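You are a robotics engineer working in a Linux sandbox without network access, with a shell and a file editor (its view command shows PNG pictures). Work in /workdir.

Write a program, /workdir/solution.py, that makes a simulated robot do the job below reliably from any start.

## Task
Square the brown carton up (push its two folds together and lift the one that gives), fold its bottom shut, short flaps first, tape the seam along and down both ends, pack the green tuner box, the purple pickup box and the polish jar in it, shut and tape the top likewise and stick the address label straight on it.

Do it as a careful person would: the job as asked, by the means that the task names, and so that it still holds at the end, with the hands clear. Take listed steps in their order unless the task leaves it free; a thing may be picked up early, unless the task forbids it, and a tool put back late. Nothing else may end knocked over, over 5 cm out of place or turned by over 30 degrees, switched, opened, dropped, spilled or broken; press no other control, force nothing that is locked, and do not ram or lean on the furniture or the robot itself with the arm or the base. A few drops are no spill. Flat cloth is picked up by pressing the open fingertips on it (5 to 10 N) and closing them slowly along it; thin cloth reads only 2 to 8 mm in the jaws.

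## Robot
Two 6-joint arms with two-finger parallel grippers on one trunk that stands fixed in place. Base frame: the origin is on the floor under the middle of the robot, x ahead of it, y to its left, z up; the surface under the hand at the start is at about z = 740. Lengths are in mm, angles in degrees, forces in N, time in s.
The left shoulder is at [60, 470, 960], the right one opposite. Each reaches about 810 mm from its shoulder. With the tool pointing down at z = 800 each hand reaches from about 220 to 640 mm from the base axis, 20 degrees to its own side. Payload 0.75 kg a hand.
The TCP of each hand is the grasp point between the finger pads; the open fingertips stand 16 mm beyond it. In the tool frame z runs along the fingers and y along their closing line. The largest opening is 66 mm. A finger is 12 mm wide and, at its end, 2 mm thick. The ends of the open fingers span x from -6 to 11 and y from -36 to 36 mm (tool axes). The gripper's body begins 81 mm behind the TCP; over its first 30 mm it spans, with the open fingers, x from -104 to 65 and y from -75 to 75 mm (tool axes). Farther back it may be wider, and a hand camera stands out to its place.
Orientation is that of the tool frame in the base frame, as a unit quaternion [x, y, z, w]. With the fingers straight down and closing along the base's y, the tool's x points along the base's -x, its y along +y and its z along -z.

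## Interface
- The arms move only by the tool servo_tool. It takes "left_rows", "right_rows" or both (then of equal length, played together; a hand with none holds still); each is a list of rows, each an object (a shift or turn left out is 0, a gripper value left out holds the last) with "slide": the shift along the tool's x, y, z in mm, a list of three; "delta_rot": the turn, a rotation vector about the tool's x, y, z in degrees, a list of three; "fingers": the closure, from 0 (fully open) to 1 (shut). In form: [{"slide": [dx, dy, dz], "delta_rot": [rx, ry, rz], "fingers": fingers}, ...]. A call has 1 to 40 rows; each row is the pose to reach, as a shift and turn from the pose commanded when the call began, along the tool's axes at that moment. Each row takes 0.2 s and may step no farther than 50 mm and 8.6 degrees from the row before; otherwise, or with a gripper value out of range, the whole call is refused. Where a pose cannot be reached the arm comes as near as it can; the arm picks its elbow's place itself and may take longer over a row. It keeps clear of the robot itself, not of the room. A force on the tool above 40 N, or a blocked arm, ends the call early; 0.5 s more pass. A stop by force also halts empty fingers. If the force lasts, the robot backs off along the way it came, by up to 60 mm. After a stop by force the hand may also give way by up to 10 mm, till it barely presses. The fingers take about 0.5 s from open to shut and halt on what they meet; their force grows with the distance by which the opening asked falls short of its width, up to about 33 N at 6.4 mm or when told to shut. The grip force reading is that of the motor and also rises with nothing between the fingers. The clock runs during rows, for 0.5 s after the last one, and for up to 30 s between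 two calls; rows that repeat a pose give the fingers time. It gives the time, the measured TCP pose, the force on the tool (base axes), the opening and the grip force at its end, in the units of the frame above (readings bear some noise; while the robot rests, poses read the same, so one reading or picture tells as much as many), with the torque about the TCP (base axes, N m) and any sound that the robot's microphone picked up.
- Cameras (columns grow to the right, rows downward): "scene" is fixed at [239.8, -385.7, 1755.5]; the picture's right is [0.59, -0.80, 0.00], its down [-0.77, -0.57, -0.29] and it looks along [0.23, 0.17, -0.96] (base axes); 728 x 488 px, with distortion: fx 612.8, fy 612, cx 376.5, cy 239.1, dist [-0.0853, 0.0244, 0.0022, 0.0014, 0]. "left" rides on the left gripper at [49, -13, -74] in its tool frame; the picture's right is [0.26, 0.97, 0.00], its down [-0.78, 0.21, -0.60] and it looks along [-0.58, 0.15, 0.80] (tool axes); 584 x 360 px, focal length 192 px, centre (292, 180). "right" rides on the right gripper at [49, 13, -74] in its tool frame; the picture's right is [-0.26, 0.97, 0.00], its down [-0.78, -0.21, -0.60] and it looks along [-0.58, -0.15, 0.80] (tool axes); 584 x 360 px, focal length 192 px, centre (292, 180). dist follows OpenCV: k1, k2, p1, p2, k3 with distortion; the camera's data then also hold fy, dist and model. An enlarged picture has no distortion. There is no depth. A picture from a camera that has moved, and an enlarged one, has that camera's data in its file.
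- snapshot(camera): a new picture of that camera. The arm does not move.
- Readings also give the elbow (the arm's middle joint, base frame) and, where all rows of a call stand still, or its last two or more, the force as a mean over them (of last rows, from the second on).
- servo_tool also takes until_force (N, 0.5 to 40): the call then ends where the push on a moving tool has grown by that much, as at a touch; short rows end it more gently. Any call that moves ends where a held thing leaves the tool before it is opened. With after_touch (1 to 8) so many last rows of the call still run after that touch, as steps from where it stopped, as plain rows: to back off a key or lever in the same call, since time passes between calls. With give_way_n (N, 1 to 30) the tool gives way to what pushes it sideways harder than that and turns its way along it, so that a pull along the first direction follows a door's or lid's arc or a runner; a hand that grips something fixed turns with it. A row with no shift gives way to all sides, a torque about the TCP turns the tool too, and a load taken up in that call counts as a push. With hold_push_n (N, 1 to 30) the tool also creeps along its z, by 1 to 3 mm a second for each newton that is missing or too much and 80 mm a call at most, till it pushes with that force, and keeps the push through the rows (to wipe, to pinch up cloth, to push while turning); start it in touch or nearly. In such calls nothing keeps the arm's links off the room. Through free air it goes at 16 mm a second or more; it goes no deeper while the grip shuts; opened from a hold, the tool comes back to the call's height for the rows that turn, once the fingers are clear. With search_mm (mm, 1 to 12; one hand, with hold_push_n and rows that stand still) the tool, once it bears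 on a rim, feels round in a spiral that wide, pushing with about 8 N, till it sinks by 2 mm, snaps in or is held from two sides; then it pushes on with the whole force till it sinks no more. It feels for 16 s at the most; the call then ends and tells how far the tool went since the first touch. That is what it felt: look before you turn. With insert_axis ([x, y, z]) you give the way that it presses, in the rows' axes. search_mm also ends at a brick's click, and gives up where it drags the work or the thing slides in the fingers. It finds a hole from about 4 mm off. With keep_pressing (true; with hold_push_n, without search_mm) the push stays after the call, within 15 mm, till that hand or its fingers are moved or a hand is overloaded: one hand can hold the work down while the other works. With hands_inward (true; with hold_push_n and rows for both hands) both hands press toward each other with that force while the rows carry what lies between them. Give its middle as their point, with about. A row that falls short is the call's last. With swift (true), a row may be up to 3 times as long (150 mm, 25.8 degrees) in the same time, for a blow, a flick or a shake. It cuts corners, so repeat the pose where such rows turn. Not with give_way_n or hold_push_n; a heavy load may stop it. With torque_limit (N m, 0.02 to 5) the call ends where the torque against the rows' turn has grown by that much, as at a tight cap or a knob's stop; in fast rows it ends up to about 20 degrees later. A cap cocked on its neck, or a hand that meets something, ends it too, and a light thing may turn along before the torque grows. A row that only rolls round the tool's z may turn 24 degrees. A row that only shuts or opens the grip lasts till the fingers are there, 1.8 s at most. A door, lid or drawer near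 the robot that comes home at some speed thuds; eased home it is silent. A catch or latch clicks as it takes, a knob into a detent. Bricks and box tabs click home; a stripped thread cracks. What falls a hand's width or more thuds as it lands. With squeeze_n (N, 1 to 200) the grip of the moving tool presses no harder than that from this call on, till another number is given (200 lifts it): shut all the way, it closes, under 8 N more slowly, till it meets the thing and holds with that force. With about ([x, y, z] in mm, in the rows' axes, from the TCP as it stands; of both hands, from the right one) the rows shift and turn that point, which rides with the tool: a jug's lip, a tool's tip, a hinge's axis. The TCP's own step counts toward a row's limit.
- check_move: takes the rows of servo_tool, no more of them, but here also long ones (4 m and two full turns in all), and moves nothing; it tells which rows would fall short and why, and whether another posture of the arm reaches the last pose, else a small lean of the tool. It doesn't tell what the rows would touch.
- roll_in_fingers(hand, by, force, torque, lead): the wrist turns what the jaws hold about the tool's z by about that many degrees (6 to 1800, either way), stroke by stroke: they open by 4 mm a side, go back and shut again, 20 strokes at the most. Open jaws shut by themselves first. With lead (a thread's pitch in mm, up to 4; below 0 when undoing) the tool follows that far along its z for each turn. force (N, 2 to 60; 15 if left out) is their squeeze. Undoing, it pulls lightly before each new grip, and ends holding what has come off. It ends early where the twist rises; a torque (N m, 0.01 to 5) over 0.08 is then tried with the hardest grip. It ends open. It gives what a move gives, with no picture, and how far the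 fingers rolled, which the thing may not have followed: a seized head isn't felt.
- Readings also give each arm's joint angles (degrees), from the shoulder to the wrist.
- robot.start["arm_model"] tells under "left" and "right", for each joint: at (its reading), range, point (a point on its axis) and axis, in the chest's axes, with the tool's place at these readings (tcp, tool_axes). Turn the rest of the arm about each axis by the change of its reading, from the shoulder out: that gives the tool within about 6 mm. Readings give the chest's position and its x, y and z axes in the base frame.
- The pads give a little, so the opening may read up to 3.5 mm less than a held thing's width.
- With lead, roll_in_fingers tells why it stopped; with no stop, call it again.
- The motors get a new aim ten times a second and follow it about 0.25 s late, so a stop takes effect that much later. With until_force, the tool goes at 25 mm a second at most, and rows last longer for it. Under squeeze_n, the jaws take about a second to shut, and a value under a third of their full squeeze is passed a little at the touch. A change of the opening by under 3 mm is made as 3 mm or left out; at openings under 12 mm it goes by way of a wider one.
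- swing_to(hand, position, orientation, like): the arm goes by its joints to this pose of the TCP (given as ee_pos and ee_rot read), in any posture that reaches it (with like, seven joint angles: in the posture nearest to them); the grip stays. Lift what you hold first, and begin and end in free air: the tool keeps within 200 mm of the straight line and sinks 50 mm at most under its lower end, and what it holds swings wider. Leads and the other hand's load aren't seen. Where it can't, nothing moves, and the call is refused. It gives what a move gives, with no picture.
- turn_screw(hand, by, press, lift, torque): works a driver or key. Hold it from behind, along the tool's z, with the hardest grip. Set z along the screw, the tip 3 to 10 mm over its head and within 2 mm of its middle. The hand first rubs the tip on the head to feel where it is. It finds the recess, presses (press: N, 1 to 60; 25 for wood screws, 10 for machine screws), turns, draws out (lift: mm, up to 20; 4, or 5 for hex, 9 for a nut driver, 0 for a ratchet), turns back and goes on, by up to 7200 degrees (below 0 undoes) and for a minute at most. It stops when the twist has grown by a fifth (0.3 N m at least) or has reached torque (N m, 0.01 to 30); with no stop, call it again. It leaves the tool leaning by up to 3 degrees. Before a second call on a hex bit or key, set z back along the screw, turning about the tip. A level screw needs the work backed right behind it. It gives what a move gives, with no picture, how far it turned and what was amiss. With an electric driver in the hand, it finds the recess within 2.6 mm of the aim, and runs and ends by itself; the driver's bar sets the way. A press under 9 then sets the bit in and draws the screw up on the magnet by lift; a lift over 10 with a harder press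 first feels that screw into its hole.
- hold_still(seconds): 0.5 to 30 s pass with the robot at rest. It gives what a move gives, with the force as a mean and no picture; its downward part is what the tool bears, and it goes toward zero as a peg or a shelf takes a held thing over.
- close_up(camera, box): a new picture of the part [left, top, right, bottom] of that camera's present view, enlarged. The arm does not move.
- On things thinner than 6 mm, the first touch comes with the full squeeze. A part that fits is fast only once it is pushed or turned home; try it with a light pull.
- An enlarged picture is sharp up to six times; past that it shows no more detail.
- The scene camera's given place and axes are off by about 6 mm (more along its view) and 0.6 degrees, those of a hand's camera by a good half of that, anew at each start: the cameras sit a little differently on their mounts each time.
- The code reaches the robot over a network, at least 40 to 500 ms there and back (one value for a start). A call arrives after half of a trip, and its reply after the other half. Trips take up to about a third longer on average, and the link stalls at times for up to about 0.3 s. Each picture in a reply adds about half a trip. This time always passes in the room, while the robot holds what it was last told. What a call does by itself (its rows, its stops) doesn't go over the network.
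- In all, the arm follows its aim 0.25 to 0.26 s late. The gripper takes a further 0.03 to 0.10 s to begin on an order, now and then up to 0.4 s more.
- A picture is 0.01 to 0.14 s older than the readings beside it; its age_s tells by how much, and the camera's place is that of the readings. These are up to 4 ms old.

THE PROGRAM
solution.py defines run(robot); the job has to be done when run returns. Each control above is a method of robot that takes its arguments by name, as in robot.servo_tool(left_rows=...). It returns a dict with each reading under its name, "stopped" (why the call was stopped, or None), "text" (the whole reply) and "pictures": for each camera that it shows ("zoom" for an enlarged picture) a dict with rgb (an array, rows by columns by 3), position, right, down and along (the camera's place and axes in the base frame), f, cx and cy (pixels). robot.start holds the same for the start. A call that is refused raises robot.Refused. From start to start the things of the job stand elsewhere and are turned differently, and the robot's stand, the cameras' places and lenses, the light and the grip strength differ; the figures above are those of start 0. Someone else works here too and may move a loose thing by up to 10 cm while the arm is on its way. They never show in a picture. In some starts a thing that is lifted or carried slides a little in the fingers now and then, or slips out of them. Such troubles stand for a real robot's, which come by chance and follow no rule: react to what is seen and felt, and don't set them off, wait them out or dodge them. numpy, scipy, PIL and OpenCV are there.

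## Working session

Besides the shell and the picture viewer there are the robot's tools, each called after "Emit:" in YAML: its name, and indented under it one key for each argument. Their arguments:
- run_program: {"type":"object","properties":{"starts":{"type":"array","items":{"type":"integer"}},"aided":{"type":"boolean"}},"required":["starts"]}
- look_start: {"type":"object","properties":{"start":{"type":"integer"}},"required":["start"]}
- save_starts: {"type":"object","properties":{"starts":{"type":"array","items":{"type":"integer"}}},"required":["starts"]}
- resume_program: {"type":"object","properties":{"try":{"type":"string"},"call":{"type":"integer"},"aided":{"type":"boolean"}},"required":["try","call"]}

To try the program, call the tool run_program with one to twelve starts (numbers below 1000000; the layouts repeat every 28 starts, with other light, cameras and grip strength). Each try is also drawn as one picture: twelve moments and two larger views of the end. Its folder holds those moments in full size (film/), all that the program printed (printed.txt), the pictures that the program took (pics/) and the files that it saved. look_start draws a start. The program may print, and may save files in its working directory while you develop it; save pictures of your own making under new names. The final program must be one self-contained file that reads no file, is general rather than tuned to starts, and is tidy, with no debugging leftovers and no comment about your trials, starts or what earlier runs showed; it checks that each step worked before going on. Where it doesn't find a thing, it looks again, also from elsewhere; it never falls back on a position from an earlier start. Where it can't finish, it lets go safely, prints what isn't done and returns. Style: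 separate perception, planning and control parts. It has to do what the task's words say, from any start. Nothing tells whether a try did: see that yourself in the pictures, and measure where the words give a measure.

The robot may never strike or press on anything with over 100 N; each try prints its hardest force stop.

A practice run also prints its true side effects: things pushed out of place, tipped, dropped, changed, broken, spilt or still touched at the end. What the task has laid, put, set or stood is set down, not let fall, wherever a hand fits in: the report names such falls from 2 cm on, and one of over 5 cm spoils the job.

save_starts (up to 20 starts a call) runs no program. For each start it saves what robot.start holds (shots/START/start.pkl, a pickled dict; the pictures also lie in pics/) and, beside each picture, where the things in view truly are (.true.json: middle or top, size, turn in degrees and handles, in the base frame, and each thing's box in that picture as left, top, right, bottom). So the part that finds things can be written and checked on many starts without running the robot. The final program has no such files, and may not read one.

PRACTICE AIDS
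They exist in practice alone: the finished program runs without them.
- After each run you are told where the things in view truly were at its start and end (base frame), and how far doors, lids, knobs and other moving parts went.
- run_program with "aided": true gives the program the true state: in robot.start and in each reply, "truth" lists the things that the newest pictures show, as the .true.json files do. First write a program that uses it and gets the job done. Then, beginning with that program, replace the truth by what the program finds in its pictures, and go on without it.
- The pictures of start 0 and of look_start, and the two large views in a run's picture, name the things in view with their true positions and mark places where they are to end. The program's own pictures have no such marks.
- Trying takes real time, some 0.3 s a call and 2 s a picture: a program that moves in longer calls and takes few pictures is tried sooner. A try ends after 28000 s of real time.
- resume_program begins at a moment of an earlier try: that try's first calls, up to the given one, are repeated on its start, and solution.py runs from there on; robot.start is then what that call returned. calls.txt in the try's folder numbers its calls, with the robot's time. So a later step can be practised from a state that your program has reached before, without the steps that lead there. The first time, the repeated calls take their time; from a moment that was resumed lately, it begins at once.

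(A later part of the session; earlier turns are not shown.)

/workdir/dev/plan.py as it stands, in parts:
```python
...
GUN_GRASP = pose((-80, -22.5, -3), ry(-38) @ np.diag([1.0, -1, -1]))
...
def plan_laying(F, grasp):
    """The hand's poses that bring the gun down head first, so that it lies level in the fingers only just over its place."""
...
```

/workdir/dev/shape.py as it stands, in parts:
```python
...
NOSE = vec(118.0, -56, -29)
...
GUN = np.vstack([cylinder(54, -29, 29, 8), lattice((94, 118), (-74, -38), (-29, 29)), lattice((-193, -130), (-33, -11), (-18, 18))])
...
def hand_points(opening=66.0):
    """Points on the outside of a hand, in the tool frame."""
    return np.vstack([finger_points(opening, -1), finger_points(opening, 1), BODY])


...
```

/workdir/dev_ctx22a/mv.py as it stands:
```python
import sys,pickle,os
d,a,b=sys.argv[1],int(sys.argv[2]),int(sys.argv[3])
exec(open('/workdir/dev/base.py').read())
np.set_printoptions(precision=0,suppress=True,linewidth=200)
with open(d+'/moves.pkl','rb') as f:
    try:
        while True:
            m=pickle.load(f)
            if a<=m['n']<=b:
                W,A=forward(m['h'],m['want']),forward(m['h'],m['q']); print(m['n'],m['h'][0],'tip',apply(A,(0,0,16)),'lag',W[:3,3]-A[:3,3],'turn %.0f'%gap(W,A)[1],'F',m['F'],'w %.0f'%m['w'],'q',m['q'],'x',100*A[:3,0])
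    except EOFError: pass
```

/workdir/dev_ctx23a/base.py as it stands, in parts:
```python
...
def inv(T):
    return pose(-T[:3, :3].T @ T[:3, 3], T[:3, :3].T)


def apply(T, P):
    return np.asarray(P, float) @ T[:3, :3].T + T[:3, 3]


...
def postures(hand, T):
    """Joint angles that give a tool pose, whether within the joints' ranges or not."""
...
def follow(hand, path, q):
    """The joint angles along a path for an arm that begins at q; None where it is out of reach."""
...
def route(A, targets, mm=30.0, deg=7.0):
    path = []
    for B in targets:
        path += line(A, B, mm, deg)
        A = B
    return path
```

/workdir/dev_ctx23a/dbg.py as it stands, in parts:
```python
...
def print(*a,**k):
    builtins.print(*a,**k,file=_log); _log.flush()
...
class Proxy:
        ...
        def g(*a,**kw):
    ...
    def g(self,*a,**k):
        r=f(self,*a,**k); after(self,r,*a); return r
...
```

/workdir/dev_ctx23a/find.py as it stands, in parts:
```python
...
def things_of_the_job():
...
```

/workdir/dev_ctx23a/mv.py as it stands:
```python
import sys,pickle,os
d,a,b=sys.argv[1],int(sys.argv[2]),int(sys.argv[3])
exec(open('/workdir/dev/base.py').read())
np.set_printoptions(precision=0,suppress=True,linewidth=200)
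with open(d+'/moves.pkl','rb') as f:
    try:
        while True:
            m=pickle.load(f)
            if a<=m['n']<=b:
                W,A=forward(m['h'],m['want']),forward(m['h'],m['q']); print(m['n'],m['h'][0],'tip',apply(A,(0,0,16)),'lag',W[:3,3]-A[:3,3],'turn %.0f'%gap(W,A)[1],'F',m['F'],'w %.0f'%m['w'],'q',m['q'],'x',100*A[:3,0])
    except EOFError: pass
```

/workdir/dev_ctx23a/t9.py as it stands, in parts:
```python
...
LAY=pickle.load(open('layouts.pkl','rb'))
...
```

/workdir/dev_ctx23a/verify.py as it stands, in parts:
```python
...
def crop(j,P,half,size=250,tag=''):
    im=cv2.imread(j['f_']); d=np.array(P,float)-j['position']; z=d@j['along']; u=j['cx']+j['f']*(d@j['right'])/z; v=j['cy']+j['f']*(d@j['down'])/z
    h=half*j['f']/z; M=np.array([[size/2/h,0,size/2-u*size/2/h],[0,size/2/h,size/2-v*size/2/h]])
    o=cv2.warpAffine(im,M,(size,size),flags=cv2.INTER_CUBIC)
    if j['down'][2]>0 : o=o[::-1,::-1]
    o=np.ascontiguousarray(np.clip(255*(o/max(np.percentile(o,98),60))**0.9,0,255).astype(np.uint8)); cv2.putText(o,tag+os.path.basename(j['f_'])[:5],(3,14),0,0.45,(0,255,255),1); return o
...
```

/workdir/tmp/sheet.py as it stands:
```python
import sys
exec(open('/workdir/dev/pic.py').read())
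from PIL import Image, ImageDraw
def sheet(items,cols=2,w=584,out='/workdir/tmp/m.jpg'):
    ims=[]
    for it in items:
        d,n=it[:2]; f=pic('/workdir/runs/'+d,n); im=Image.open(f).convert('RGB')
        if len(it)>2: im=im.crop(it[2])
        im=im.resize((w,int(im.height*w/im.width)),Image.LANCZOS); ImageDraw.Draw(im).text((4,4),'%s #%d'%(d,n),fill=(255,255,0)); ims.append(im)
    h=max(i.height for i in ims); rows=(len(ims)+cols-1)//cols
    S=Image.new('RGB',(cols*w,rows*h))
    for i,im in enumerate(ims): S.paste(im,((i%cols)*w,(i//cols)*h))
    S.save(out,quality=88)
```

```bash
cd /workdir; ls runs/107_start255 | head -20; sed -n 308,316p runs/107_start255/calls.txt | cut -c1-700; cat dev/xg.py | head -50; cat tmp/pl.py; sed -n '/^GUN/,/^PLATFORM/p' dev/shape.py | head -40
```

```text
calls.txt
film
film.png
keep_tape.pkl
log.txt
moves.pkl
notes.txt
pics
printed.txt
solution.py
states.pkl
308 509.5 s servo_tool
309 509.6 s snapshot
310 511.7 s servo_tool
311 511.8 s snapshot
312 514.0 s servo_tool
313 514.0 s snapshot
314 515.5 s servo_tool
315 516.8 s servo_tool
316 517.9 s servo_tool
FLAGS=set()
def x_old(j): FLAGS.add('old')
def x_inject(j): FLAGS.add('inject')
def x_inject2(j): FLAGS.add('inject2')
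def in_hand(tag):
    rig=JOB.rig; r=rig.robot.snapshot(camera='right'); t=TRUTH.get('red tape gun'); A=rig.at('right'); s=''
    if t and t['n']==rig.robot.n:
        s='c %s y%s t%s'%(I(apply(inv(A@inv(GUN_GRASP)),t['centre'])),t.get('yaw'),t.get('tilt'))+' model t%.0f'%np.degrees(np.arccos((A@inv(GUN_GRASP))[2,2]))
    print('   HAND',tag,'#%d'%rig.robot.n,s,'w %.1f f %.1f'%(rig.reply['right_grip_width'],rig.reply['right_gripper_force']),'z %.0f'%A[2,3])
wrap('pick_gun',lambda j,r,*a:in_hand('picked'))
wrap('see_gun',lambda j,r,*a:in_hand('shown'))
wrap('climb_off',lambda j,r,*a:in_hand('off'))
wrap('end_tape',lambda j,r,*a:in_hand('cut'))
_put=Job.put
def put(self,hand,T,closure=0.0):
    if closure: in_hand('put')
    _put(self,hand,T,closure)
Job.put=put
_laying=plan_laying
def plan_laying(F,grasp):
    if 'old' in FLAGS: T=plan_gun(F,grasp); return [shifted(T,110*Z),T]
    return _laying(F,grasp)
_return=Job.return_gun
def return_gun(self,home):
    FLAGS.add('ret')
    try: _return(self,home)
    finally:
        FLAGS.discard('ret'); t=TRUTH.get('red tape gun',{}); print('   returned',I(gap(self.things['tape gun'].frame,home)),t.get('centre'),t.get('yaw'),t.get('tilt'))
Job.return_gun=return_gun
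_drive2=Rig.drive
def _d2(self,joints,*a,**k):
    qs=joints.get('right',[])
    if 'ret' in FLAGS and len(qs)>24 and JOB.held['right'] is not None:
        for part in (qs[:-16],qs[-16:-8],qs[-8:]):
            r=_drive2(self,{'right':part},*a,**k); in_hand('way')
            if r['stopped']: break
        return r
    return _drive2(self,joints,*a,**k)
Rig.drive=_d2
def x_tape(j):
    for _ in range(3):
        j.tape()
        j.slide_back()
def inject(flag):
    def f(j,r,*a):
        if flag in FLAGS: FLAGS.discard(flag); print('INJECT',flag); raise Trouble('injected')
    return f
wrap('fold_left',inject('inject')); wrap('pin_right',inject('inject2'))
for L in range(28):
    T=things_of_the_job(); g=T['tape gun']; g.values=np.array(LAY[L]['tape gun'],float); o=[]
    for piv in (0,14):
        grasp=inv(inv(GUN_GRASP)@pose(GUN_GRASP[:3,3])@pose(R=ry(piv))@pose(-GUN_GRASP[:3,3]))
        p=plan_laying(g.frame,grasp); o.append('%.0f %s'%(gap(p[0],p[-1])[1],why('right',p)))
    print(L,g.values,o)
GUN = np.vstack([cylinder(54, -29, 29, 8), lattice((94, 118), (-74, -38), (-29, 29)), lattice((-193, -130), (-33, -11), (-18, 18))])


def finger_points(opening, side):
    return np.vstack([lattice((-3 - 0.25 * d, 11 + 0.24 * d), [side * (opening / 2 + w) for w in (0, 2 + 0.36 * d)], (16 - d,))
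                      for d in (0, 20, 42, 65)])


BODY = np.vstack([lattice((-25, 25), (-75, -38, 0, 38, 75), (-72, -97)),
                  lattice((-104, -65), (-22, 22), (-81, -108, -135)),
                  lattice((45, 66), (-22, 22), (-66, -86)),
                  lattice((-32, 32), (-28, 28), (-120, -160, -200, -225))])
FOREARM = lattice((-30, 30), (-30, 30), (0, 75, 150, 225, 290))


def hand_points(opening=66.0):
    """Points on the outside of a hand, in the tool frame."""
    return np.vstack([finger_points(opening, -1), finger_points(opening, 1), BODY])


class Block:
    """An obstacle: a box given by the pose of its middle and its size."""

    def __init__(self, T, size):
        self.T, self.half = T, np.asarray(size, float) / 2

    def distance(self, points):
        d = np.abs((points - self.T[:3, 3]) @ self.T[:3, :3]) - self.half
        return np.linalg.norm(np.maximum(d, 0), axis=-1) + np.minimum(d.max(axis=-1), 0)

    @property
    def corners(self):
        return apply(self.T, cuboid(2 * self.half))


def standing_block(T, size):
    return Block(T @ pose((0, 0, size[2] / 2)), size)


SHELF = 833.0
```

```bash
cd /workdir; cat > tmp/p3.py <<'E'
np.set_printoptions(precision=0,suppress=True,linewidth=200)
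T=things_of_the_job(); g=T['tape gun']; g.values=np.array(LAY[3]['tape gun'],float); print(g.values,NOSE)
p=plan_laying(g.frame,GUN_GRASP)
path=[p[0]]+route(p[0],p[1:-1],15,3)
q=postures('right',path[0]); print(q)
qs=follow('right',path,q[0])
for T,q in zip(path,qs):
    G=T@inv(GUN_GRASP); print(T[:3,3],'tilt %.0f'%np.degrees(np.arccos(G[2,2])),'low %.0f'%apply(G,GUN)[:,2].min(),'hand %.0f'%apply(T,hand_points())[:,2].min(),q)
E
python3 dev/t9.py "$(cat tmp/p3.py)"; ls runs/107_start255/pics | grep -E "^31[0-4]"; python3 - <<'E'
import sys
sys.path.insert(0,'/workdir/tmp')
exec(open('/workdir/tmp/sheet.py').read())
sheet([('107_start255',311),('107_start255',313),('107_start255',341),('107_start255',419)],2,1100)
E
```

```text
[ 545. -638.   15.] [118. -56. -29.]
plan reach the tape gun 0 0.0
plan lay the tape gun d 42 0.1
[array([-21.,  38.,  45.,  -2., 101., 144.]), array([ -21.,   38.,   45.,  178., -101.,  -36.])]
[ 539. -663. 1002.] tilt 42 low 850 hand 985 [-21.  38.  45.  -2. 101. 144.]
[ 539. -663.  989.] tilt 42 low 837 hand 973 [-21.  37.  48.  -2.  98. 144.]
[ 539. -663.  977.] tilt 42 low 825 hand 960 [-21.  37.  51.  -2.  96. 144.]
[ 539. -663.  964.] tilt 42 low 812 hand 948 [-21.  37.  53.  -2.  93. 144.]
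[ 539. -663.  952.] tilt 42 low 800 hand 935 [-21.  37.  56.  -2.  91. 144.]
[ 533. -664.  944.] tilt 39 low 798 hand 927 [-22.  34.  63.  -1.  85. 143.]
[ 526. -666.  935.] tilt 36 low 797 hand 919 [-23.  31.  69.   1.  79. 142.]
[ 520. -668.  927.] tilt 34 low 796 hand 911 [-24.  29.  74.   3.  74. 140.]
[ 514. -669.  919.] tilt 31 low 795 hand 903 [-26.  27.  80.   5.  68. 138.]
[ 507. -671.  911.] tilt 28 low 795 hand 895 [-27.  25.  84.   7.  63. 135.]
[ 503. -672.  901.] tilt 25 low 794 hand 885 [-28.  24.  89.  10.  59. 132.]
[ 498. -673.  892.] tilt 22 low 792 hand 876 [-29.  23.  92.  13.  54. 129.]
[ 494. -675.  882.] tilt 20 low 791 hand 866 [-31.  22.  96.  17.  50. 125.]
[ 489. -676.  873.] tilt 17 low 791 hand 857 [-32.  22. 100.  22.  46. 120.]
[ 485. -677.  863.] tilt 14 low 790 hand 847 [-33.  22. 103.  27.  42. 114.]
[ 483. -678.  853.] tilt 11 low 789 hand 837 [-35.  22. 105.  33.  39. 107.]
[ 480. -678.  842.] tilt 8 low 788 hand 827 [-36.  23. 108.  40.  36.  99.]
[ 478. -679.  832.] tilt 6 low 787 hand 817 [-37.  24. 110.  48.  34.  90.]
[ 476. -679.  821.] tilt 3 low 786 hand 807 [-38.  25. 112.  57.  33.  81.]
[ 473. -680.  811.] tilt 0 low 785 hand 797 [-39.  27. 113.  66.  33.  71.]
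312_scene.json
312_scene.png
314_left.json
314_left.png
```

```bash
cd /workdir; head -30 runs/107_start255/log.txt | cut -c1-200; sed -i 's/np.array(LAY\[3\]\[.tape gun.\],float)/vec(704,-593,4)/' tmp/p3.py; python3 dev/t9.py "$(cat tmp/p3.py)"; python3 dev/t9.py "
for L in range(28): print(L,np.round(LAY[L]['tape gun']),end='; ')"; cat tmp/sheet.py
```

```text
  err tape  ? label 9,-5,-1 leafl ? green 11,-3,-2 purpl 8,-2,-1 polis 9,-3,0 carton 4,-5,-1,0 | [ 1.2  0.2 -0.8 -1.3 -3.3  3.6] [-1.6  0.   0.1  2.5 -0.  -0.7]
     ~ survey done #30 t=66 cpu 4: C 455,-215,742 y-81.0 t0; wall 2
plan reach the green tu (0,0,26 0) 0.0
[put] #43 t=95 | L 8,-81,904 lag 2,-1,-1 F 0,-2,-5 w 66 q 95,45,47,0,88,95
plan reach the polish j (0,0,26 0) 0.0
plan reach the polish j (0,0,26 0) 0.0
[put] #67 t=134 | L 9,2,902 lag 2,-2,1 F 0,1,-7 w 66 q 96,26,81,0,73,96
plan reach the purple p (-28,0,29 0.512) 1.2
[put] #80 t=157 | L -23,86,905 lag 1,-2,1 F 0,2,-8 w 66 q 94,11,105,17,65,86
     ~ clear_table done #81 t=157 cpu 5: C 455,-215,742 y-81.0 t0; wall 2
plan find room for the  435,-240,740 1.3
plan slide the carton 0,-85,26 0.0
   see #86 0.93 458,-220,8,2,0,1,1,1 err 3,-5,-1,0
   see #99 0.90 441,-241,8,2,0,1,2,1 err ?
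plan square the carton ((-90 180) 0) 0.7
   see #104 0.81 441,-239,8,2,1,1,0,0 err 3,-4,-1,0
[bend_corners] #140 t=260 | R 427,-336,928 lag 2,1,-1 F 5,1,-2 w 66
     ~  C 439,-225,742 y-82.0 t0; wall 85; Blrfb 0,0,1,0
[lift_fold] #143 t=263 | L 403,57,1152 lag 0,-1,2 F -2,2,-8 w 0 | R 430,-355,996 lag 1,0,1 F 0,1,-6 w 66
     ~  C 439,-225,742 y-82.0 t0; wall 70; Blrfb 0,0,1,0
   see #149 0.94 442,-231,7,71,0,1,0,1 err 3,-6,-1,0
     ~ square_up done #150 t=268 cpu 21: C 439,-225,742 y-82.0 t0; wall 70
plan stand the carton u ((360 -230 40) (1 50 28 0)) 0.9
   see #155 0.92 442,-230,7,71,0,1,0,1 err 3,-5,-1,0
   see #165 0.95 411,-201,61,69,1,0,0,1 err 4,-4,-2,1
     ~ stand_up done #166 t=304 cpu 1: C 342,-256,876 y-27.0 t90; wall 68; Tlrfb -,-,1,-
plan find room to work (400 -200 30) 1.0
plan fold the back flap (90 45 180) 0.5
plan hold the short fla (-83 40 0 42 180) 0.1
plan fold the front fla (-97 -38 0 0) 0.4
[ 704. -593.    4.] [118. -56. -29.]
plan reach the tape gun 5 0.1
plan lay the tape gun d 21 0.9
[array([-16.,  44.,  45.,   7.,  76., 154.]), array([ -16.,   44.,   45., -173.,  -76.,  -26.])]
[ 648. -618.  945.] tilt 21 low 850 hand 929 [-16.  44.  45.   7.  76. 154.]
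[ 648. -618.  933.] tilt 21 low 838 hand 917 [-16.  44.  47.   8.  73. 153.]
[ 648. -618.  920.] tilt 21 low 825 hand 904 [-16.  45.  49.   8.  71. 153.]
[ 648. -618.  908.] tilt 21 low 812 hand 892 [-16.  45.  51.   8.  69. 153.]
[ 648. -618.  895.] tilt 21 low 800 hand 879 [-16.  45.  53.   8.  67. 152.]
[ 645. -618.  886.] tilt 19 low 798 hand 870 [-17.  43.  59.  10.  61. 151.]
[ 641. -619.  877.] tilt 16 low 797 hand 861 [-17.  42.  64.  12.  55. 148.]
[ 638. -619.  868.] tilt 14 low 795 hand 852 [-18.  40.  69.  14.  50. 146.]
[ 635. -620.  859.] tilt 12 low 793 hand 843 [-19.  40.  73.  17.  45. 143.]
[ 633. -620.  849.] tilt 9 low 792 hand 834 [-19.  39.  77.  20.  40. 139.]
[ 630. -620.  840.] tilt 7 low 790 hand 825 [-20.  39.  80.  25.  36. 134.]
[ 629. -621.  830.] tilt 5 low 788 hand 815 [-20.  39.  83.  30.  32. 129.]
[ 627. -621.  821.] tilt 2 low 787 hand 806 [-20.  39.  86.  37.  28. 122.]
[ 626. -621.  811.] tilt 0 low 785 hand 797 [-21.  40.  88.  46.  25. 113.]
0 [ 473. -614.    7.]; 1 [ 541. -605.   -5.]; 2 [ 500. -595.   10.]; 3 [ 545. -638.   15.]; 4 [ 500. -545.   10.]; 5 [ 568. -497.   13.]; 6 [ 464. -619.    0.]; 7 [ 454. -560.    3.]; 8 [ 545. -572.    8.]; 9 [ 494. -558.    4.]; 10 [ 575 -500   -6]; 11 [ 500. -445.   10.]; 12 [ 438. -637.    6.]; 13 [ 571. -470.   13.]; 14 [ 551. -495.   13.]; 15 [ 442. -679.    6.]; 16 [ 412. -495.   10.]; 17 [ 534. -616.    9.]; 18 [ 443. -633.   11.]; 19 [ 461. -573.   22.]; 20 [ 584. -681.   17.]; 21 [ 627. -574.   22.]; 22 [ 442. -597.   -5.]; 23 [ 517. -577.   14.]; 24 [ 436. -533.   12.]; 25 [ 500. -545.   10.]; 26 [ 501. -685.    2.]; 27 [ 605. -508.   20.]; import sys
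exec(open('/workdir/dev/pic.py').read())
from PIL import Image, ImageDraw
def sheet(items,cols=2,w=584,out='/workdir/tmp/m.jpg'):
    ims=[]
    for it in items:
        d,n=it[:2]; f=pic('/workdir/runs/'+d,n); im=Image.open(f).convert('RGB')
        if len(it)>2: im=im.crop(it[2])
        im=im.resize((w,int(im.height*w/im.width)),Image.LANCZOS); ImageDraw.Draw(im).text((4,4),'%s #%d'%(d,n),fill=(255,255,0)); ims.append(im)
    h=max(i.height for i in ims); rows=(len(ims)+cols-1)//cols
    S=Image.new('RGB',(cols*w,rows*h))
    for i,im in enumerate(ims): S.paste(im,((i%cols)*w,(i//cols)*h))
    S.save(out,quality=88)
```

```bash
cd /workdir; sed -n 9,32p dev/plan.py; sed -n '/^def bent_strain/,/^def pressing/p' dev/plan.py; head -40 runs/107_start232/log.txt | cut -c1-220; sed -n '/^def things_of_the_job/,/^def [a-z]/p' dev/find.py; grep -n "FEEDER" dev/*.py | head; ls runs/107_start232/pics | head -60 | tr '\n' ' '
```

```text
def item_points(length, width, height):
    return lattice(np.linspace(-length / 2, length / 2, 5), (-width / 2, width / 2), (0, height))


def way_up(hand, T, held, blocks):
    """Poses that lift a thing, first out from under whatever stands too near."""
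    ways = [[shifted(T, (*side, z)) for z in (12, 85)] for side in [(0, 0)] + [25 * direction(a)[:2] for a in range(0, 360, 45)]]
    return max(ways, key=lambda way: min(min(b.distance(apply(way[0], held)).min() for b in blocks), 12) + min(ease(hand, way), 10))


def above(T, height=105.0):
    """The pose from which a hand comes down to a grasp."""
    return shifted(T, height * unit(Z - T[:3, 2]))


def pick_cost(hand, T, blocks):
    return strain(hand, [above(T), T]) + shortfall(clearance(line(above(T), T), blocks), 14, 3)


def jaws_level(R):
    """The nearest tool axes in which the jaws close on the level."""
    y = unit(R[:, 1] * (1, 1, 0))
    return aim(R[:, 2] - y * (y @ R[:, 2]), y)

def bent_strain(path):
    """Where the right hand bears a weight or has to press, its elbow has to stay well bent."""
    path = path[:1] + route(path[0], path[1:], 60, 15)
    margin_left = ease('right', path)
    if margin_left <= 0:
        return 99.0
    return shortfall(margin_left, 20, 3) + shortfall(follow('right', path, postures('right', path[0])[0])[:, 2].min(), 62, 45)


def tape_cost(carton):
    return bent_strain(gun_path(carton.seam, TAPE_START[:1] + TAPE_OVER[1::2] + TAPE_MIDDLE[1:2] + TAPE_ALONG + TAPE_DOWN[::2] + TAPE_CUT[-1:]))


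def pressing_cost(carton):
     ~ x_old done #1 t=0 cpu 0: wall 2
  err tape  9,10,1 label 1,8,0 leafl ? green 0,9,0 purpl 2,7,3 polis -3,10,0 carton 4,7,1,0 | [-0.9 -0.1 -0.3 -0.1  2.6  1.7] [-0.  -0.3  0.3  2.7 -2.5 -0.1]
     ~ survey done #31 t=70 cpu 4: wall 2
plan reach the green tu (0,0,26 0) 0.0
   locate #46 green tuner box False -2,9,0
   fallen green tuner box (115.0, 50.0, 34.0)  1,8,0
plan reach the green tu (-28,0,29 0.512) 4.1
   !51 stopped in row 2 (left hand): the force on the tool passed its limit at 40 N (the readings are from after the stop); the commanded pose is now the measured one < _d2 <genexpr> lower
[BLOCKED] #51 t=110 | L 530,185,798 lag 0,0,0 F -2,1,4 w 65
plan reach the green tu (-28,0,29 0.512) 4.8
[BLOCKED] #58 t=124 | L 529,185,789 lag 0,-2,-14 F -23,15,19 w 63
plan reach the green tu (-28,0,29 0.587) 4.1
   !64 stopped in row 2 (left hand): the force on the tool passed its limit at 40 N (the readings are from after the stop); the commanded pose is now the measured one < _d2 <genexpr> lower
[BLOCKED] #64 t=137 | L 532,187,799 lag 0,0,0 F -4,2,3 w 65
plan reach the green tu (-28,0,29 0.587) 5.3
   !72 stopped in row 2 (left hand): the force on the tool passed its limit at 40 N (the readings are from after the stop); the commanded pose is now the measured one < _d2 <genexpr> lower
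[BLOCKED] #72 t=151 | L 527,174,777 lag 0,0,0 F -4,3,5 w 64
plan reach the green tu (-28,0,28 0.387) 5.6
   locate #76 green tuner box False -1,7,0
plan reach the green tu (28,0,29 0.512) 3.9
   !84 stopped in row 2 (left hand): the force on the tool passed its limit at 40 N (the readings are from after the stop); the commanded pose is now the measured one < _d2 <genexpr> lower
[BLOCKED] #84 t=174 | L 528,176,772 lag 0,0,0 F -7,4,8 w 63
plan reach the green tu (28,0,29 0.512) 4.7
   locate #88 green tuner box False 0,8,1
plan reach the green tu (28,0,29 0.512) 4.5
   locate #92 green tuner box False 0,9,0
plan reach the green tu (28,0,29 0.512) 4.4
   locate #96 green tuner box False 0,9,0
FAILED clear_table #98 Trouble('the green tuner box could not be taken up') pick:1839 < store:1871 < clear_table:1889 < run:2750
     ~ end C 509,-140,742 y-95.0 t0; wall 2
[end] #99 t=206 | L 445,227,1004 lag 0,0,2 F 11,-8,0 w 66 | R 321,-544,1103 lag -2,1,2 F 0,0,1 w 66
def things_of_the_job():
    flat = carton_solids(lying_frame(0, 0, 0, 2.0), 2.0, (0,) * 4, (0,) * 4)
    things = [Thing('flat carton', {'brown': [s - TABLE * Z for s in flat]}, [('brown', 8, (274, 412), (0, -85))],
                    range(-40, 41, 5), [((274, 414, 14), pose(-85 * Y))]),
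              Thing('tape gun', {'red': [HANDLE + 29 * Z], 'brown': [ROLL + 29 * Z]},
                    [('red', 35, (129, 26), (-125, -24)), ('brown', 35, (96, 96), (0, 0))], range(-70, 71, 7),
                    [((108, 108, 58), pose()), ((140, 26, 48), pose((-124, -23, 0))), ((70, 60, 58), pose((85, -46, 0)))]),
              Thing('label feeder', {'white': [cuboid(LABEL, (-60, 0, FEEDER[2]))]},
                    [('white', FEEDER[2], LABEL[:2], (-60, 0)), ('dark', 50, (110, 120), (10, 0))], range(-60, 61, 8),
                    [(FEEDER, pose()), ((46, 76, 77), pose(-60 * X))]),
              Thing('leaflet', {'white': [apply(EASEL, cuboid((1, 420, 297), (0, 0, 148)))]}, [('white', 0, (30, 400), (15, 0))], range(-21, 22, 3),
                    [((160, 430, 305), EASEL @ pose(75 * X))])]
    return {t.name: t for t in things + [Item(name) for name in ITEMS]}


def search(views, thing, middle, reach, cell=4.0):
dev/find.py:51:              Thing('label feeder', {'white': [cuboid(LABEL, (-60, 0, FEEDER[2]))]},
dev/find.py:52:                    [('white', FEEDER[2], LABEL[:2], (-60, 0)), ('dark', 50, (110, 120), (10, 0))], range(-60, 61, 8),
dev/find.py:53:                    [(FEEDER, pose()), ((46, 76, 77), pose(-60 * X))]),
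dev/job.py:903:            if not locate([self.look_at('left', apply(feeder.frame, ON_FEEDER[:3, 3]), 240)], feeder, feeder.values[:2], 30):
dev/job.py:906:            path = peeling_path(feeder.frame @ ON_FEEDER, pinch, slope)
dev/job.py:908:            off, agreement = self.see_label(feeder.frame @ ON_FEEDER)
dev/job.py:920:            if self.see_label(feeder.frame @ ON_FEEDER)[1] < 0.5:
dev/plan.py:524:ON_FEEDER = pose((-60, 0, FEEDER[2]))
dev/plan.py:554:        path = peeling_path(feeder.frame @ ON_FEEDER, pinch, slope)
dev/shape.py:110:FEEDER, LABEL = (120.0, 118.0, 75.0), (46.0, 76.0, 0.4)
000_left.json 000_left.png 000_right.json 000_right.png 000_scene.json 000_scene.png 001_scene.json 001_scene.png 007_left.json 007_left.png 008_right.json 008_right.png 009_scene.json 009_scene.png 013_left.json 013_left.png 014_right.json 014_right.png 018_left.json 018_left.png 019_right.json 019_right.png 024_left.json 024_left.png 025_right.json 025_right.png 031_left.json 031_left.png 032_right.json 032_right.png 036_left.json 036_left.png 037_right.json 037_right.png 038_scene.json 038_scene.png 039_scene.json 039_scene.png 041_left.json 041_left.png 053_left.json 053_left.png 055_left.json 055_left.png 058_left.json 058_left.png 061_left.json 061_left.png 069_left.json 069_left.png 076_left.json 076_left.png 084_left.json 084_left.png 093_left.json 093_left.png 095_left.json 095_left.png 098_left.json 098_left.png 
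```

```bash
cd /workdir; python3 - <<'E'
from PIL import Image
fs=['000_scene','031_left','041_left','053_left','055_left','058_left']
S=Image.new('RGB',(1500,930))
for i,f in enumerate(fs):
    im=Image.open('runs/107_start232/pics/%s.png'%f).convert('RGB')
    if 'scene' in f: im=im.crop((60,0,460,250))
    S.paste(im.resize((750,310*1)) if 0 else im.resize((500,int(500*im.height/im.width))),((i%3)*500,(i//3)*320))
S.crop((0,0,1500,640)).save('tmp/m.jpg',quality=90)
E
python3 dev/t9.py "
print(LAY[232%28])"; python3 dev/mv.py runs/107_start232 44 60; cat runs/107_start232/printed.txt | tail -20 | cut -c1-300; sed -n '/^class Item/,/^def /p' dev/find.py | head -50
```

```text
{'flat carton': (508, -140, -4), 'tape gun': (np.float64(544.9452245518813), np.float64(-571.9259778976151), 7.6), 'label feeder': (np.float64(668.3373379471286), np.float64(103.49935946533463), -2.4), 'green tuner box': (472.0, 218.0, 71.0), 'purple pickup box': (409.0, 39.0, 17.0), 'polish jar': (367.0, 316.0, -13.0), 'leaflet': array([ 748., -203.,   -0.])}
45 l tip [443. 169. 961.] lag [ 2. -0.  1.] turn 0 F [ 8. -7. -0.] w 66 q [ 44.  16.  86. -15.  64.  50.] x [-95.  -1. -33.]
47 l tip [525. 196. 860.] lag [ 3. -1. -2.] turn 0 F [-12.   6.   2.] w 66 q [ 25.  33.  79.  16.  56. -87.] x [ 26.  93. -26.]
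49 l tip [527. 190. 825.] lag [ 2.  0. -2.] turn 0 F [2. 0. 4.] w 66 q [ 26.  37.  80.  16.  52. -87.] x [ 26.  93. -26.]
50 l tip [527. 186. 799.] lag [ 3.  0. -0.] turn 0 F [-5.  3.  5.] w 65 q [ 26.  40.  80.  17.  49. -87.] x [ 25.  93. -26.]
52 l tip [530. 195. 869.] lag [ -2.   1. -12.] turn 2 F [-0. -0. -7.] w 63 q [ 26.  32.  79.  15.  55. -86.] x [ 26.  93. -26.]
53 l tip [532. 195. 874.] lag [ -4.   0. -17.] turn 2 F [11. -5. -2.] w 66 q [25. 32. 79. 15. 56. 94.] x [-26. -93.  26.]
56 l tip [525. 189. 826.] lag [ 1.  1. -3.] turn 0 F [ 2. -1.  4.] w 66 q [26. 36. 80. 16. 52. 94.] x [-25. -93.  26.]
57 l tip [525. 186. 801.] lag [ 3.  1. -2.] turn 0 F [-2.  2.  4.] w 66 q [26. 39. 81. 17. 49. 93.] x [-25. -93.  26.]
58 l tip [529. 185. 789.] lag [  0.  -2. -14.] turn 0 F [-23.  15.  19.] w 63 q [26. 40. 81. 17. 47. 92.] x [-25. -93.  26.]
59 l tip [524. 196. 856.] lag [ 1. -1.  1.] turn 0 F [-0. -0. -8.] w 66 q [26. 33. 80. 15. 55. 95.] x [-25. -93.  26.]
60 l tip [526. 206. 858.] lag [ 1. -2. -1.] turn 0 F [-2.  0.  3.] w 66 q [  18.   33.   84.   36.   56. -103.] x [ 22.  83. -50.]
FAILED clear_table Trouble('the green tuner box could not be taken up')
class Item(Thing):
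    """A thing that is to be packed. After a fall a box may lie on its side, which changes its size, or stand on its end."""

    def __init__(self, name):
        super().__init__(name, {}, [], range(0, 180, 10) if name in BOXES else (0,), [])
        self.lay(ITEMS[name])

    def lay(self, size, on_end=False):
        length, width, height = self.size = size
        self.stance = pose((height / 2, 0, length / 2), ry(-90)) if on_end else pose()
        solid = apply(self.stance, cuboid(size, (0, 0, height / 2)) if self.name in BOXES else cylinder(length / 2, 0, height))
        extent = np.ptp(solid, axis=0)
        self.solids, self.patches, self.boxes = {self.name: [solid]}, [(self.name, extent[2] / 2, extent[:2] + 6, (0, 0))], [(size, pose())]


def things_of_the_job():
```

View /workdir/tmp/m.jpg

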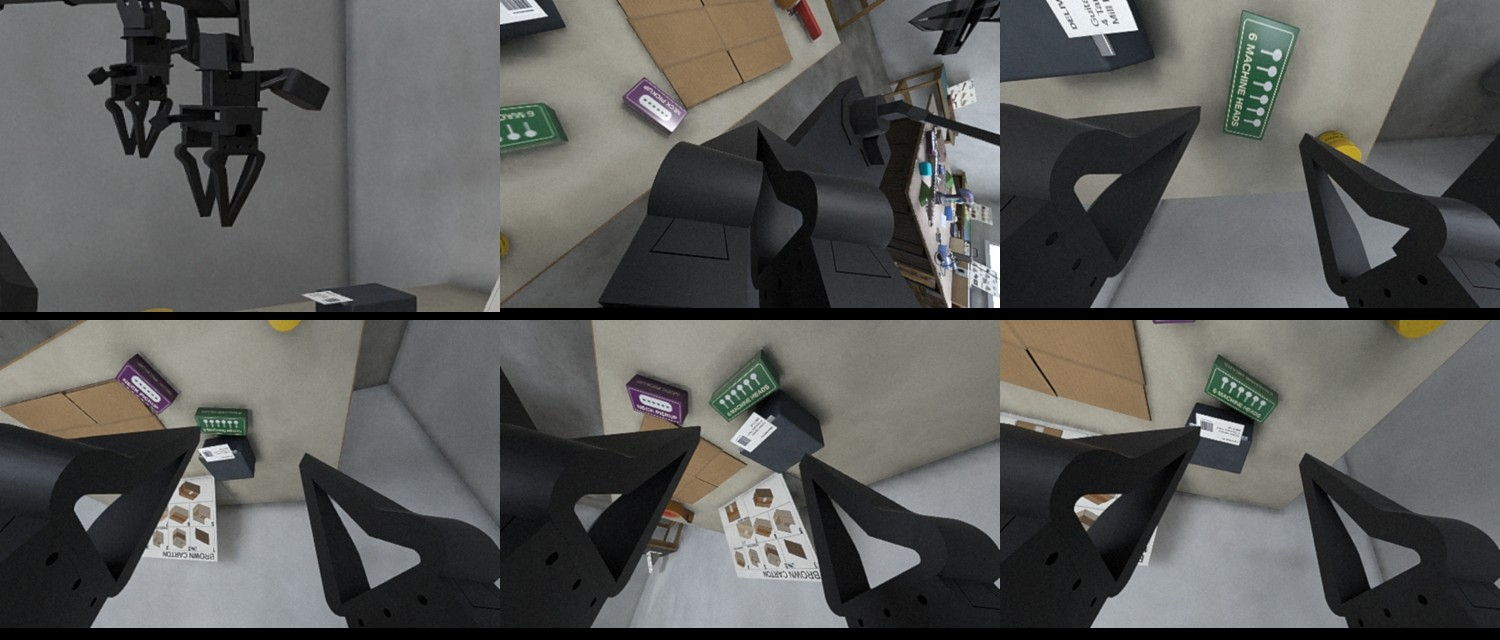

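```bash
cd /workdir; sed -n 260,300p dev/job.py; sed -n 800,975p dev/job.py; cat dev/main.py
```

```text
        shares = np.linspace(0, 1, max(len(line(here @ g, F @ g, 8, 2)) for g in pressed.values()) + 1)[1:]
        rig.play({h: [blend(here, F, t) @ g for t in shares] for h, g in pressed.items()})
        rig.play({h: [F @ g] for h, g in pressed.items()}, push={h: press + 2.5 * unit(((F - here) @ g)[:3, 3] + 1e-6) for h, g in pressed.items()})
        for hand, grasp in grasps.items():
            rig.move(hand, shifted(F @ grasp, 20 * Z), above(F @ grasp), push=0 * Z)
        self.carton.values[:3] = (*F[:2, 3], heading(F[:, 0]))
        self.watch(*grasps)
        return self.see_carton()

    def slide_flat(self):
        """Takes the flat carton to where there is room to open it; with both hands if it does not turn with one."""
        for attempt in range(TRIES):
            here, blocks = self.carton.base, self.blocks('carton')
            F = plan_flat(here, blocks, 0.3 + attempt ** 2 / 2)
            if F is here:
                return
            both = attempt and gap(here, F)[1] > 8 and plan_swivelling(here, F, blocks)
            if self.slide(F, both or plan_sliding(here, F, (0, -WIDTH / 2, 10))):
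                return

    def slide_back(self):
        """Takes the shut carton back to where both hands can work on it, if it has strayed."""
        for _ in range(3):
            here, F = self.carton.base, place(*plan_work(self.carton.z, self.blocks('carton'), self.carton.values[:2]))
            shift, turn = gap(here, F)
            if shift < 28 and turn < 12:
                return
            self.slide(F, plan_sliding(here, F, (0, 0, self.carton.seam[2, 3] + SURFACE - TABLE)))

    def lift_fold(self, force):
        """Pushes the lying carton's folds together, lifts the right one, and bends the corners past square so that they stay."""
        rig, corner = self.rig, self.carton.values[3]
        corner = corner if corner > 7 else 2.0
        ways = squarings(self.carton.base, self.blocks('carton'))
        way, slide = best(ways, ways.get, 'square the carton', 12)
        stop = stop_pose(self.carton.base, *way)
        self.travel('left', shifted(stop, 60 * Z), 1, [stop])
        self.travel('right', notch_pose(self.carton.base, corner, -24, 70), 0)
        if not self.see_carton():
            return
        F, rise = self.carton.base, 0.0
        self.see_gun(U)
        self.climb_on(self.start_tape(U))
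        self.steady(*steadying)
        self.roll(U, TAPE_ALONG[:1])
        self.follow_carton(apply(rig.at('right') @ inv(self.on_gun), ROLL), apply(rig.at('right') @ inv(self.on_gun), STRIP))
        self.end_tape(self.climb_off(self.carton.seam))
        self.busy.remove('left')
        rig.move('left', shifted(rig.goal('left'), 50 * Z), push=0 * Z)
        self.return_gun(home)

    def tape(self):
        """Tapes the seam, till the cameras see the tape all along it and down both ends."""
        self.watch('right')
        self.see_carton()
        for _ in range(3):
            self.lay_tape()
            for hand in HANDS:
                self.face(hand, heading(-SIDE[hand] * self.carton.seam[:3, 0]), 32)
            self.see_carton(1.0)
            if tape_is_whole(self.views, self.carton):
                return
            self.slide_back()
        self.flaws.append('the tape was not seen all along a seam and down both of its ends')

    def turn_over(self):
        """Takes the carton between both hands, rolls it over and sets it down on its bottom."""
        rig = self.rig
        for _ in range(TRIES):
            spot, rows, grasps = plan_turning(self.carton, self.blocks('carton'))
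            for hand in HANDS:
                path = carrying_path(rows, hand, *grasps[hand])
                self.travel(hand, path[0], 0, path[1:])
            if self.see_carton(1.0):
                break
        start = self.carton.frame @ pose(R=rot(X, 180)) @ BALANCE
        rows = [(blend(start, rows[0][0], min(1, i / 20)) @ inv(rows[0][0]) @ M, a, b) for i, (M, a, b) in enumerate(rows)]
        paths = {h: carrying_path(rows, h, *grasps[h])[1:-1] for h in HANDS}
        inward = {h: np.array([-SIDE[h] * M[:3, 0] for M, _, _ in rows]) for h in HANDS}
        rig.both(*(shifted(paths[h][0], -16 * inward[h][0]) for h in HANDS), mm=15)
        rig.both(*(paths[h][0] for h in HANDS), mm=4)
        rig.play({h: paths[h][:1] * 4 for h in HANDS}, push={h: SQUEEZE * inward[h][0] for h in HANDS})
        for a, b in ((1, 21), (21, 29), (29, 61), (61, 73)):
            rig.play({h: paths[h][a:b] for h in HANDS}, push={h: SQUEEZE * inward[h][a:b] for h in HANDS}, loose=True)
        for height in (22, 14, 7, 1, -4):
            rig.both(*(shifted(paths[h][-1], height * Z) for h in HANDS), mm=4, loose=True)
            if sum(rig.arm[h].lag[2] for h in HANDS) < -12:
                break
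        ends = {h: shifted(rig.goal(h), -rig.arm[h].lag[2] * Z) for h in HANDS}
        rig.both(*(shifted(ends[h], -12 * inward[h][-1]) for h in HANDS), mm=3, push=dict.fromkeys(HANDS, 0 * Z), loose=True)
        rig.both(*(shifted(ends[h], -20 * inward[h][-1] + 45 * Z) for h in HANDS), mm=15)
        self.things['carton'] = standing(spot, Carton.TOP_UP)
        self.watch(*HANDS)
        self.see_carton()

    def set_in(self, thing, spot, grasp, turn):
        """Lowers a held thing into the carton; tells whether it is in there."""
        rig = self.rig

        def way_in(aside):
            aside += np.clip(0.7 * (self.carton.flap('back') - self.carton.flap('front')), -5, 5)
            return packing_path(shifted(packed_frame(self.carton, spot, turn) @ grasp, aside * self.carton.frame[:3, 1]))

        for aside in (0, 0, 4, -4, 8, -8):
            if not self.carry('right', thing, thing.size[1], way_in(aside)[0], way_in(aside)):
                return self.carton.blocks[0].distance(thing.frame[:3, 3] + 20 * Z) < 0
            if self.see_carton():
                path = way_in(aside)
                rig.trim('right')
                through = rig.lower('right', *path[:-1], shifted(path[-1], 16 * Z)) or not self.holds('right', thing.size[1])
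                if through:
                    self.put('right', path[-1])
                rig.move('right', path[0], mm=20)
                if through:
                    return True
        raise Trouble('the %s does not go into the carton' % thing.name)

    def pack(self):
        """Takes the things from the platform and sets them in the carton."""
        inside, heights = [], dict.fromkeys(PACKING.values(), 0.0)
        self.move_to_work()
        for side in ('front', 'back'):
            if self.carton.flap(side) > 3.5:
                self.open_flap(side)
        for name, along in PACKING.items():
            thing, spot = self.things[name], (along, heights[along])
            self.watch('left')
            for _ in range(TRIES):
                grasp, _, turn = self.pick('right', thing, packings('right', self.carton, name, spot, wall_blocks(self.carton) + inside))
                if self.set_in(thing, spot, grasp, turn):
                    break
            else:
                raise Trouble('the %s keeps slipping' % name)
            thing.values = None
            inside.append(standing_block(packed_frame(self.carton, spot, turn), thing.size))
            heights[along] += thing.size[2]

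    def see_label(self, F):
        return fit_label([self.sight.view(camera) for camera in HANDS + ('scene',)], F)

    def take_label(self):
        """Pinches the label where it stands out from the feeder, peels it off and brings it over the carton; gives how to lay it."""
        rig, feeder = self.rig, self.things['label feeder']
        for attempt in range(TRIES):
            if not locate([self.look_at('left', apply(feeder.frame, ON_FEEDER[:3, 3]), 240)], feeder, feeder.values[:2], 30):
                self.look_for('left', feeder, feeder.values[:2], 160)
            pinch, slope, *laying = plan_label(feeder, self.carton, self.blocks('label feeder', 'carton'))
            path = peeling_path(feeder.frame @ ON_FEEDER, pinch, slope)
            self.travel('left', path[0], 0.55, path)
            off, agreement = self.see_label(feeder.frame @ ON_FEEDER)
            if attempt == 0 and (agreement < 0.4 or np.hypot(*off[:2]) > 8):
                continue
            rig.move('left', path[1], mm=15)
            rig.trim('left')
            rig.move('left', path[2], mm=6)
            rig.grip('left', 1)
            rig.move('left', *path[3:5], mm=3, loose=True)
            rig.move('left', path[5], mm=10, loose=True)
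            self.held['left'] = lattice((-55, 65), (0,), (16, 75))
            path = laying_path(label_place(self.carton, laying[1]), pinch, laying[0])
            self.travel('left', path[0], then=path)
            if self.see_label(feeder.frame @ ON_FEEDER)[1] < 0.5:
                return pinch, *laying
            self.held['left'], rig.arm['left'].bias[:] = None, 0
        raise Trouble('the label could not be peeled off')

    def dab(self, F, way, points):
        """The right hand's fingertips press on a label at points that are each given by x and the jaws' opening."""
        steps = [(x, opening, z, force) for x, opening in points for z, force in ((9, 0), (9, 0), (4, 0), (0, 3), (-1, 8), (-1, 8), (-1, 8), (9, 0))]
        self.rig.play({'right': [reaching(F, (x, 0, z), way) for x, _, z, _ in steps]}, {'right': [1 - s[1] / 66 for s in steps]},
                      push={'right': [-s[3] * Z for s in steps]}, loose=True)

    def label(self):
        """Lays the label on the carton's top, square to its edges, and presses it on."""
        rig = self.rig
        self.slide_back()
        self.watch('right')
        pinch, slope, shift = self.take_label()
        self.follow_carton()
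        F = label_place(self.carton, shift)
        path = laying_path(F, pinch, slope)
        way = plan_dabbing(F, path[4])
        self.travel('right', reaching(F, (50, 0, 110), way), 0)
        rig.move('left', *path[:2], mm=12)
        rig.trim('left')
        rig.move('left', path[1])
        off, agreement = self.see_label(rig.at('left') @ inv(label_pose(pose(), pinch, 0)))
        if agreement > 0.6:
            path = laying_path(F @ inv(pose((*off[:2], 0), rz(off[5]))), pinch, slope)
        rig.move('left', *path[1:5], mm=2.5, loose=True)
        rig.move('right', reaching(F, (14, 0, 20), way), mm=15)
        self.dab(F, way, [(14, 58), (14, 30), (14, 0)])
        rig.move('right', reaching(F, (8, 0, 4), way), reaching(F, (8, 0, -1), way), mm=3, push=-8 * Z)
        rig.move('left', shifted(path[4], 5 * Z), fingers=0.82, loose=True)
        rig.move('left', path[5], mm=3, loose=True)
        rig.move('left', path[6], mm=15, loose=True)
        self.held['left'], rig.arm['left'].bias[:] = None, 0
        rig.move('right', reaching(F, (8, 0, 9), way), push=0 * Z)
        self.dab(F, way, [(0, 0), (0, 30), (0, 58), (-14, 58), (-14, 30), (-14, 0)])
        rig.move('right', reaching(F, (12, 0, 90), way), fingers=0, loose=True)
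        self.watch(*HANDS)
        off, agreement = self.see_label(F)
        if agreement < 0.4 or abs(off[5]) > 10:
            raise Trouble('the label is not seen to lie straight on the carton')

    def let_go(self):
        """Puts what is held back where it was taken, opens the hands and lifts them clear."""
        for hand, T in self.taken.items():
            if T is None:
                self.rig.grip(hand, 0.3, push={hand: 0 * Z}, loose=True)
            self.rig.move(hand, shifted(self.rig.goal(hand), 100 * Z), mm=12, push=0 * Z, loose=True)
        self.busy = []
        for hand, T in self.taken.items():
            if T is not None:
                self.travel(hand, shifted(T, 90 * Z), then=[T])
                self.put(hand, T)
STEPS = [(Job.survey, 'finding the things'), (Job.clear_table, 'making room'), (Job.square_up, 'squaring the carton up'),
         (Job.stand_up, 'standing it up'), (Job.close_flaps, 'folding its bottom shut'), (Job.tape, 'taping its bottom'),
         (Job.turn_over, 'turning it over'), (Job.pack, 'packing'), (Job.close_flaps, 'folding its top shut'),
         (Job.tape, 'taping its top'), (Job.label, 'sticking the label on')]


def run(robot):
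    job = Job(robot)
    for i, (step, _) in enumerate(STEPS):
        try:
            step(job)
        except (Trouble, ValueError, robot.Refused) as trouble:
            job.flaws.append('%s (%s)' % (', '.join(words for _, words in STEPS[i:]), trouble))
            try:
                job.let_go()
            except (Trouble, robot.Refused) as other:
                job.flaws.append('letting go (%s)' % other)
            break
    print('Not done: ' + '; '.join(job.flaws) if job.flaws else 'The carton is packed, taped and labelled.')
```

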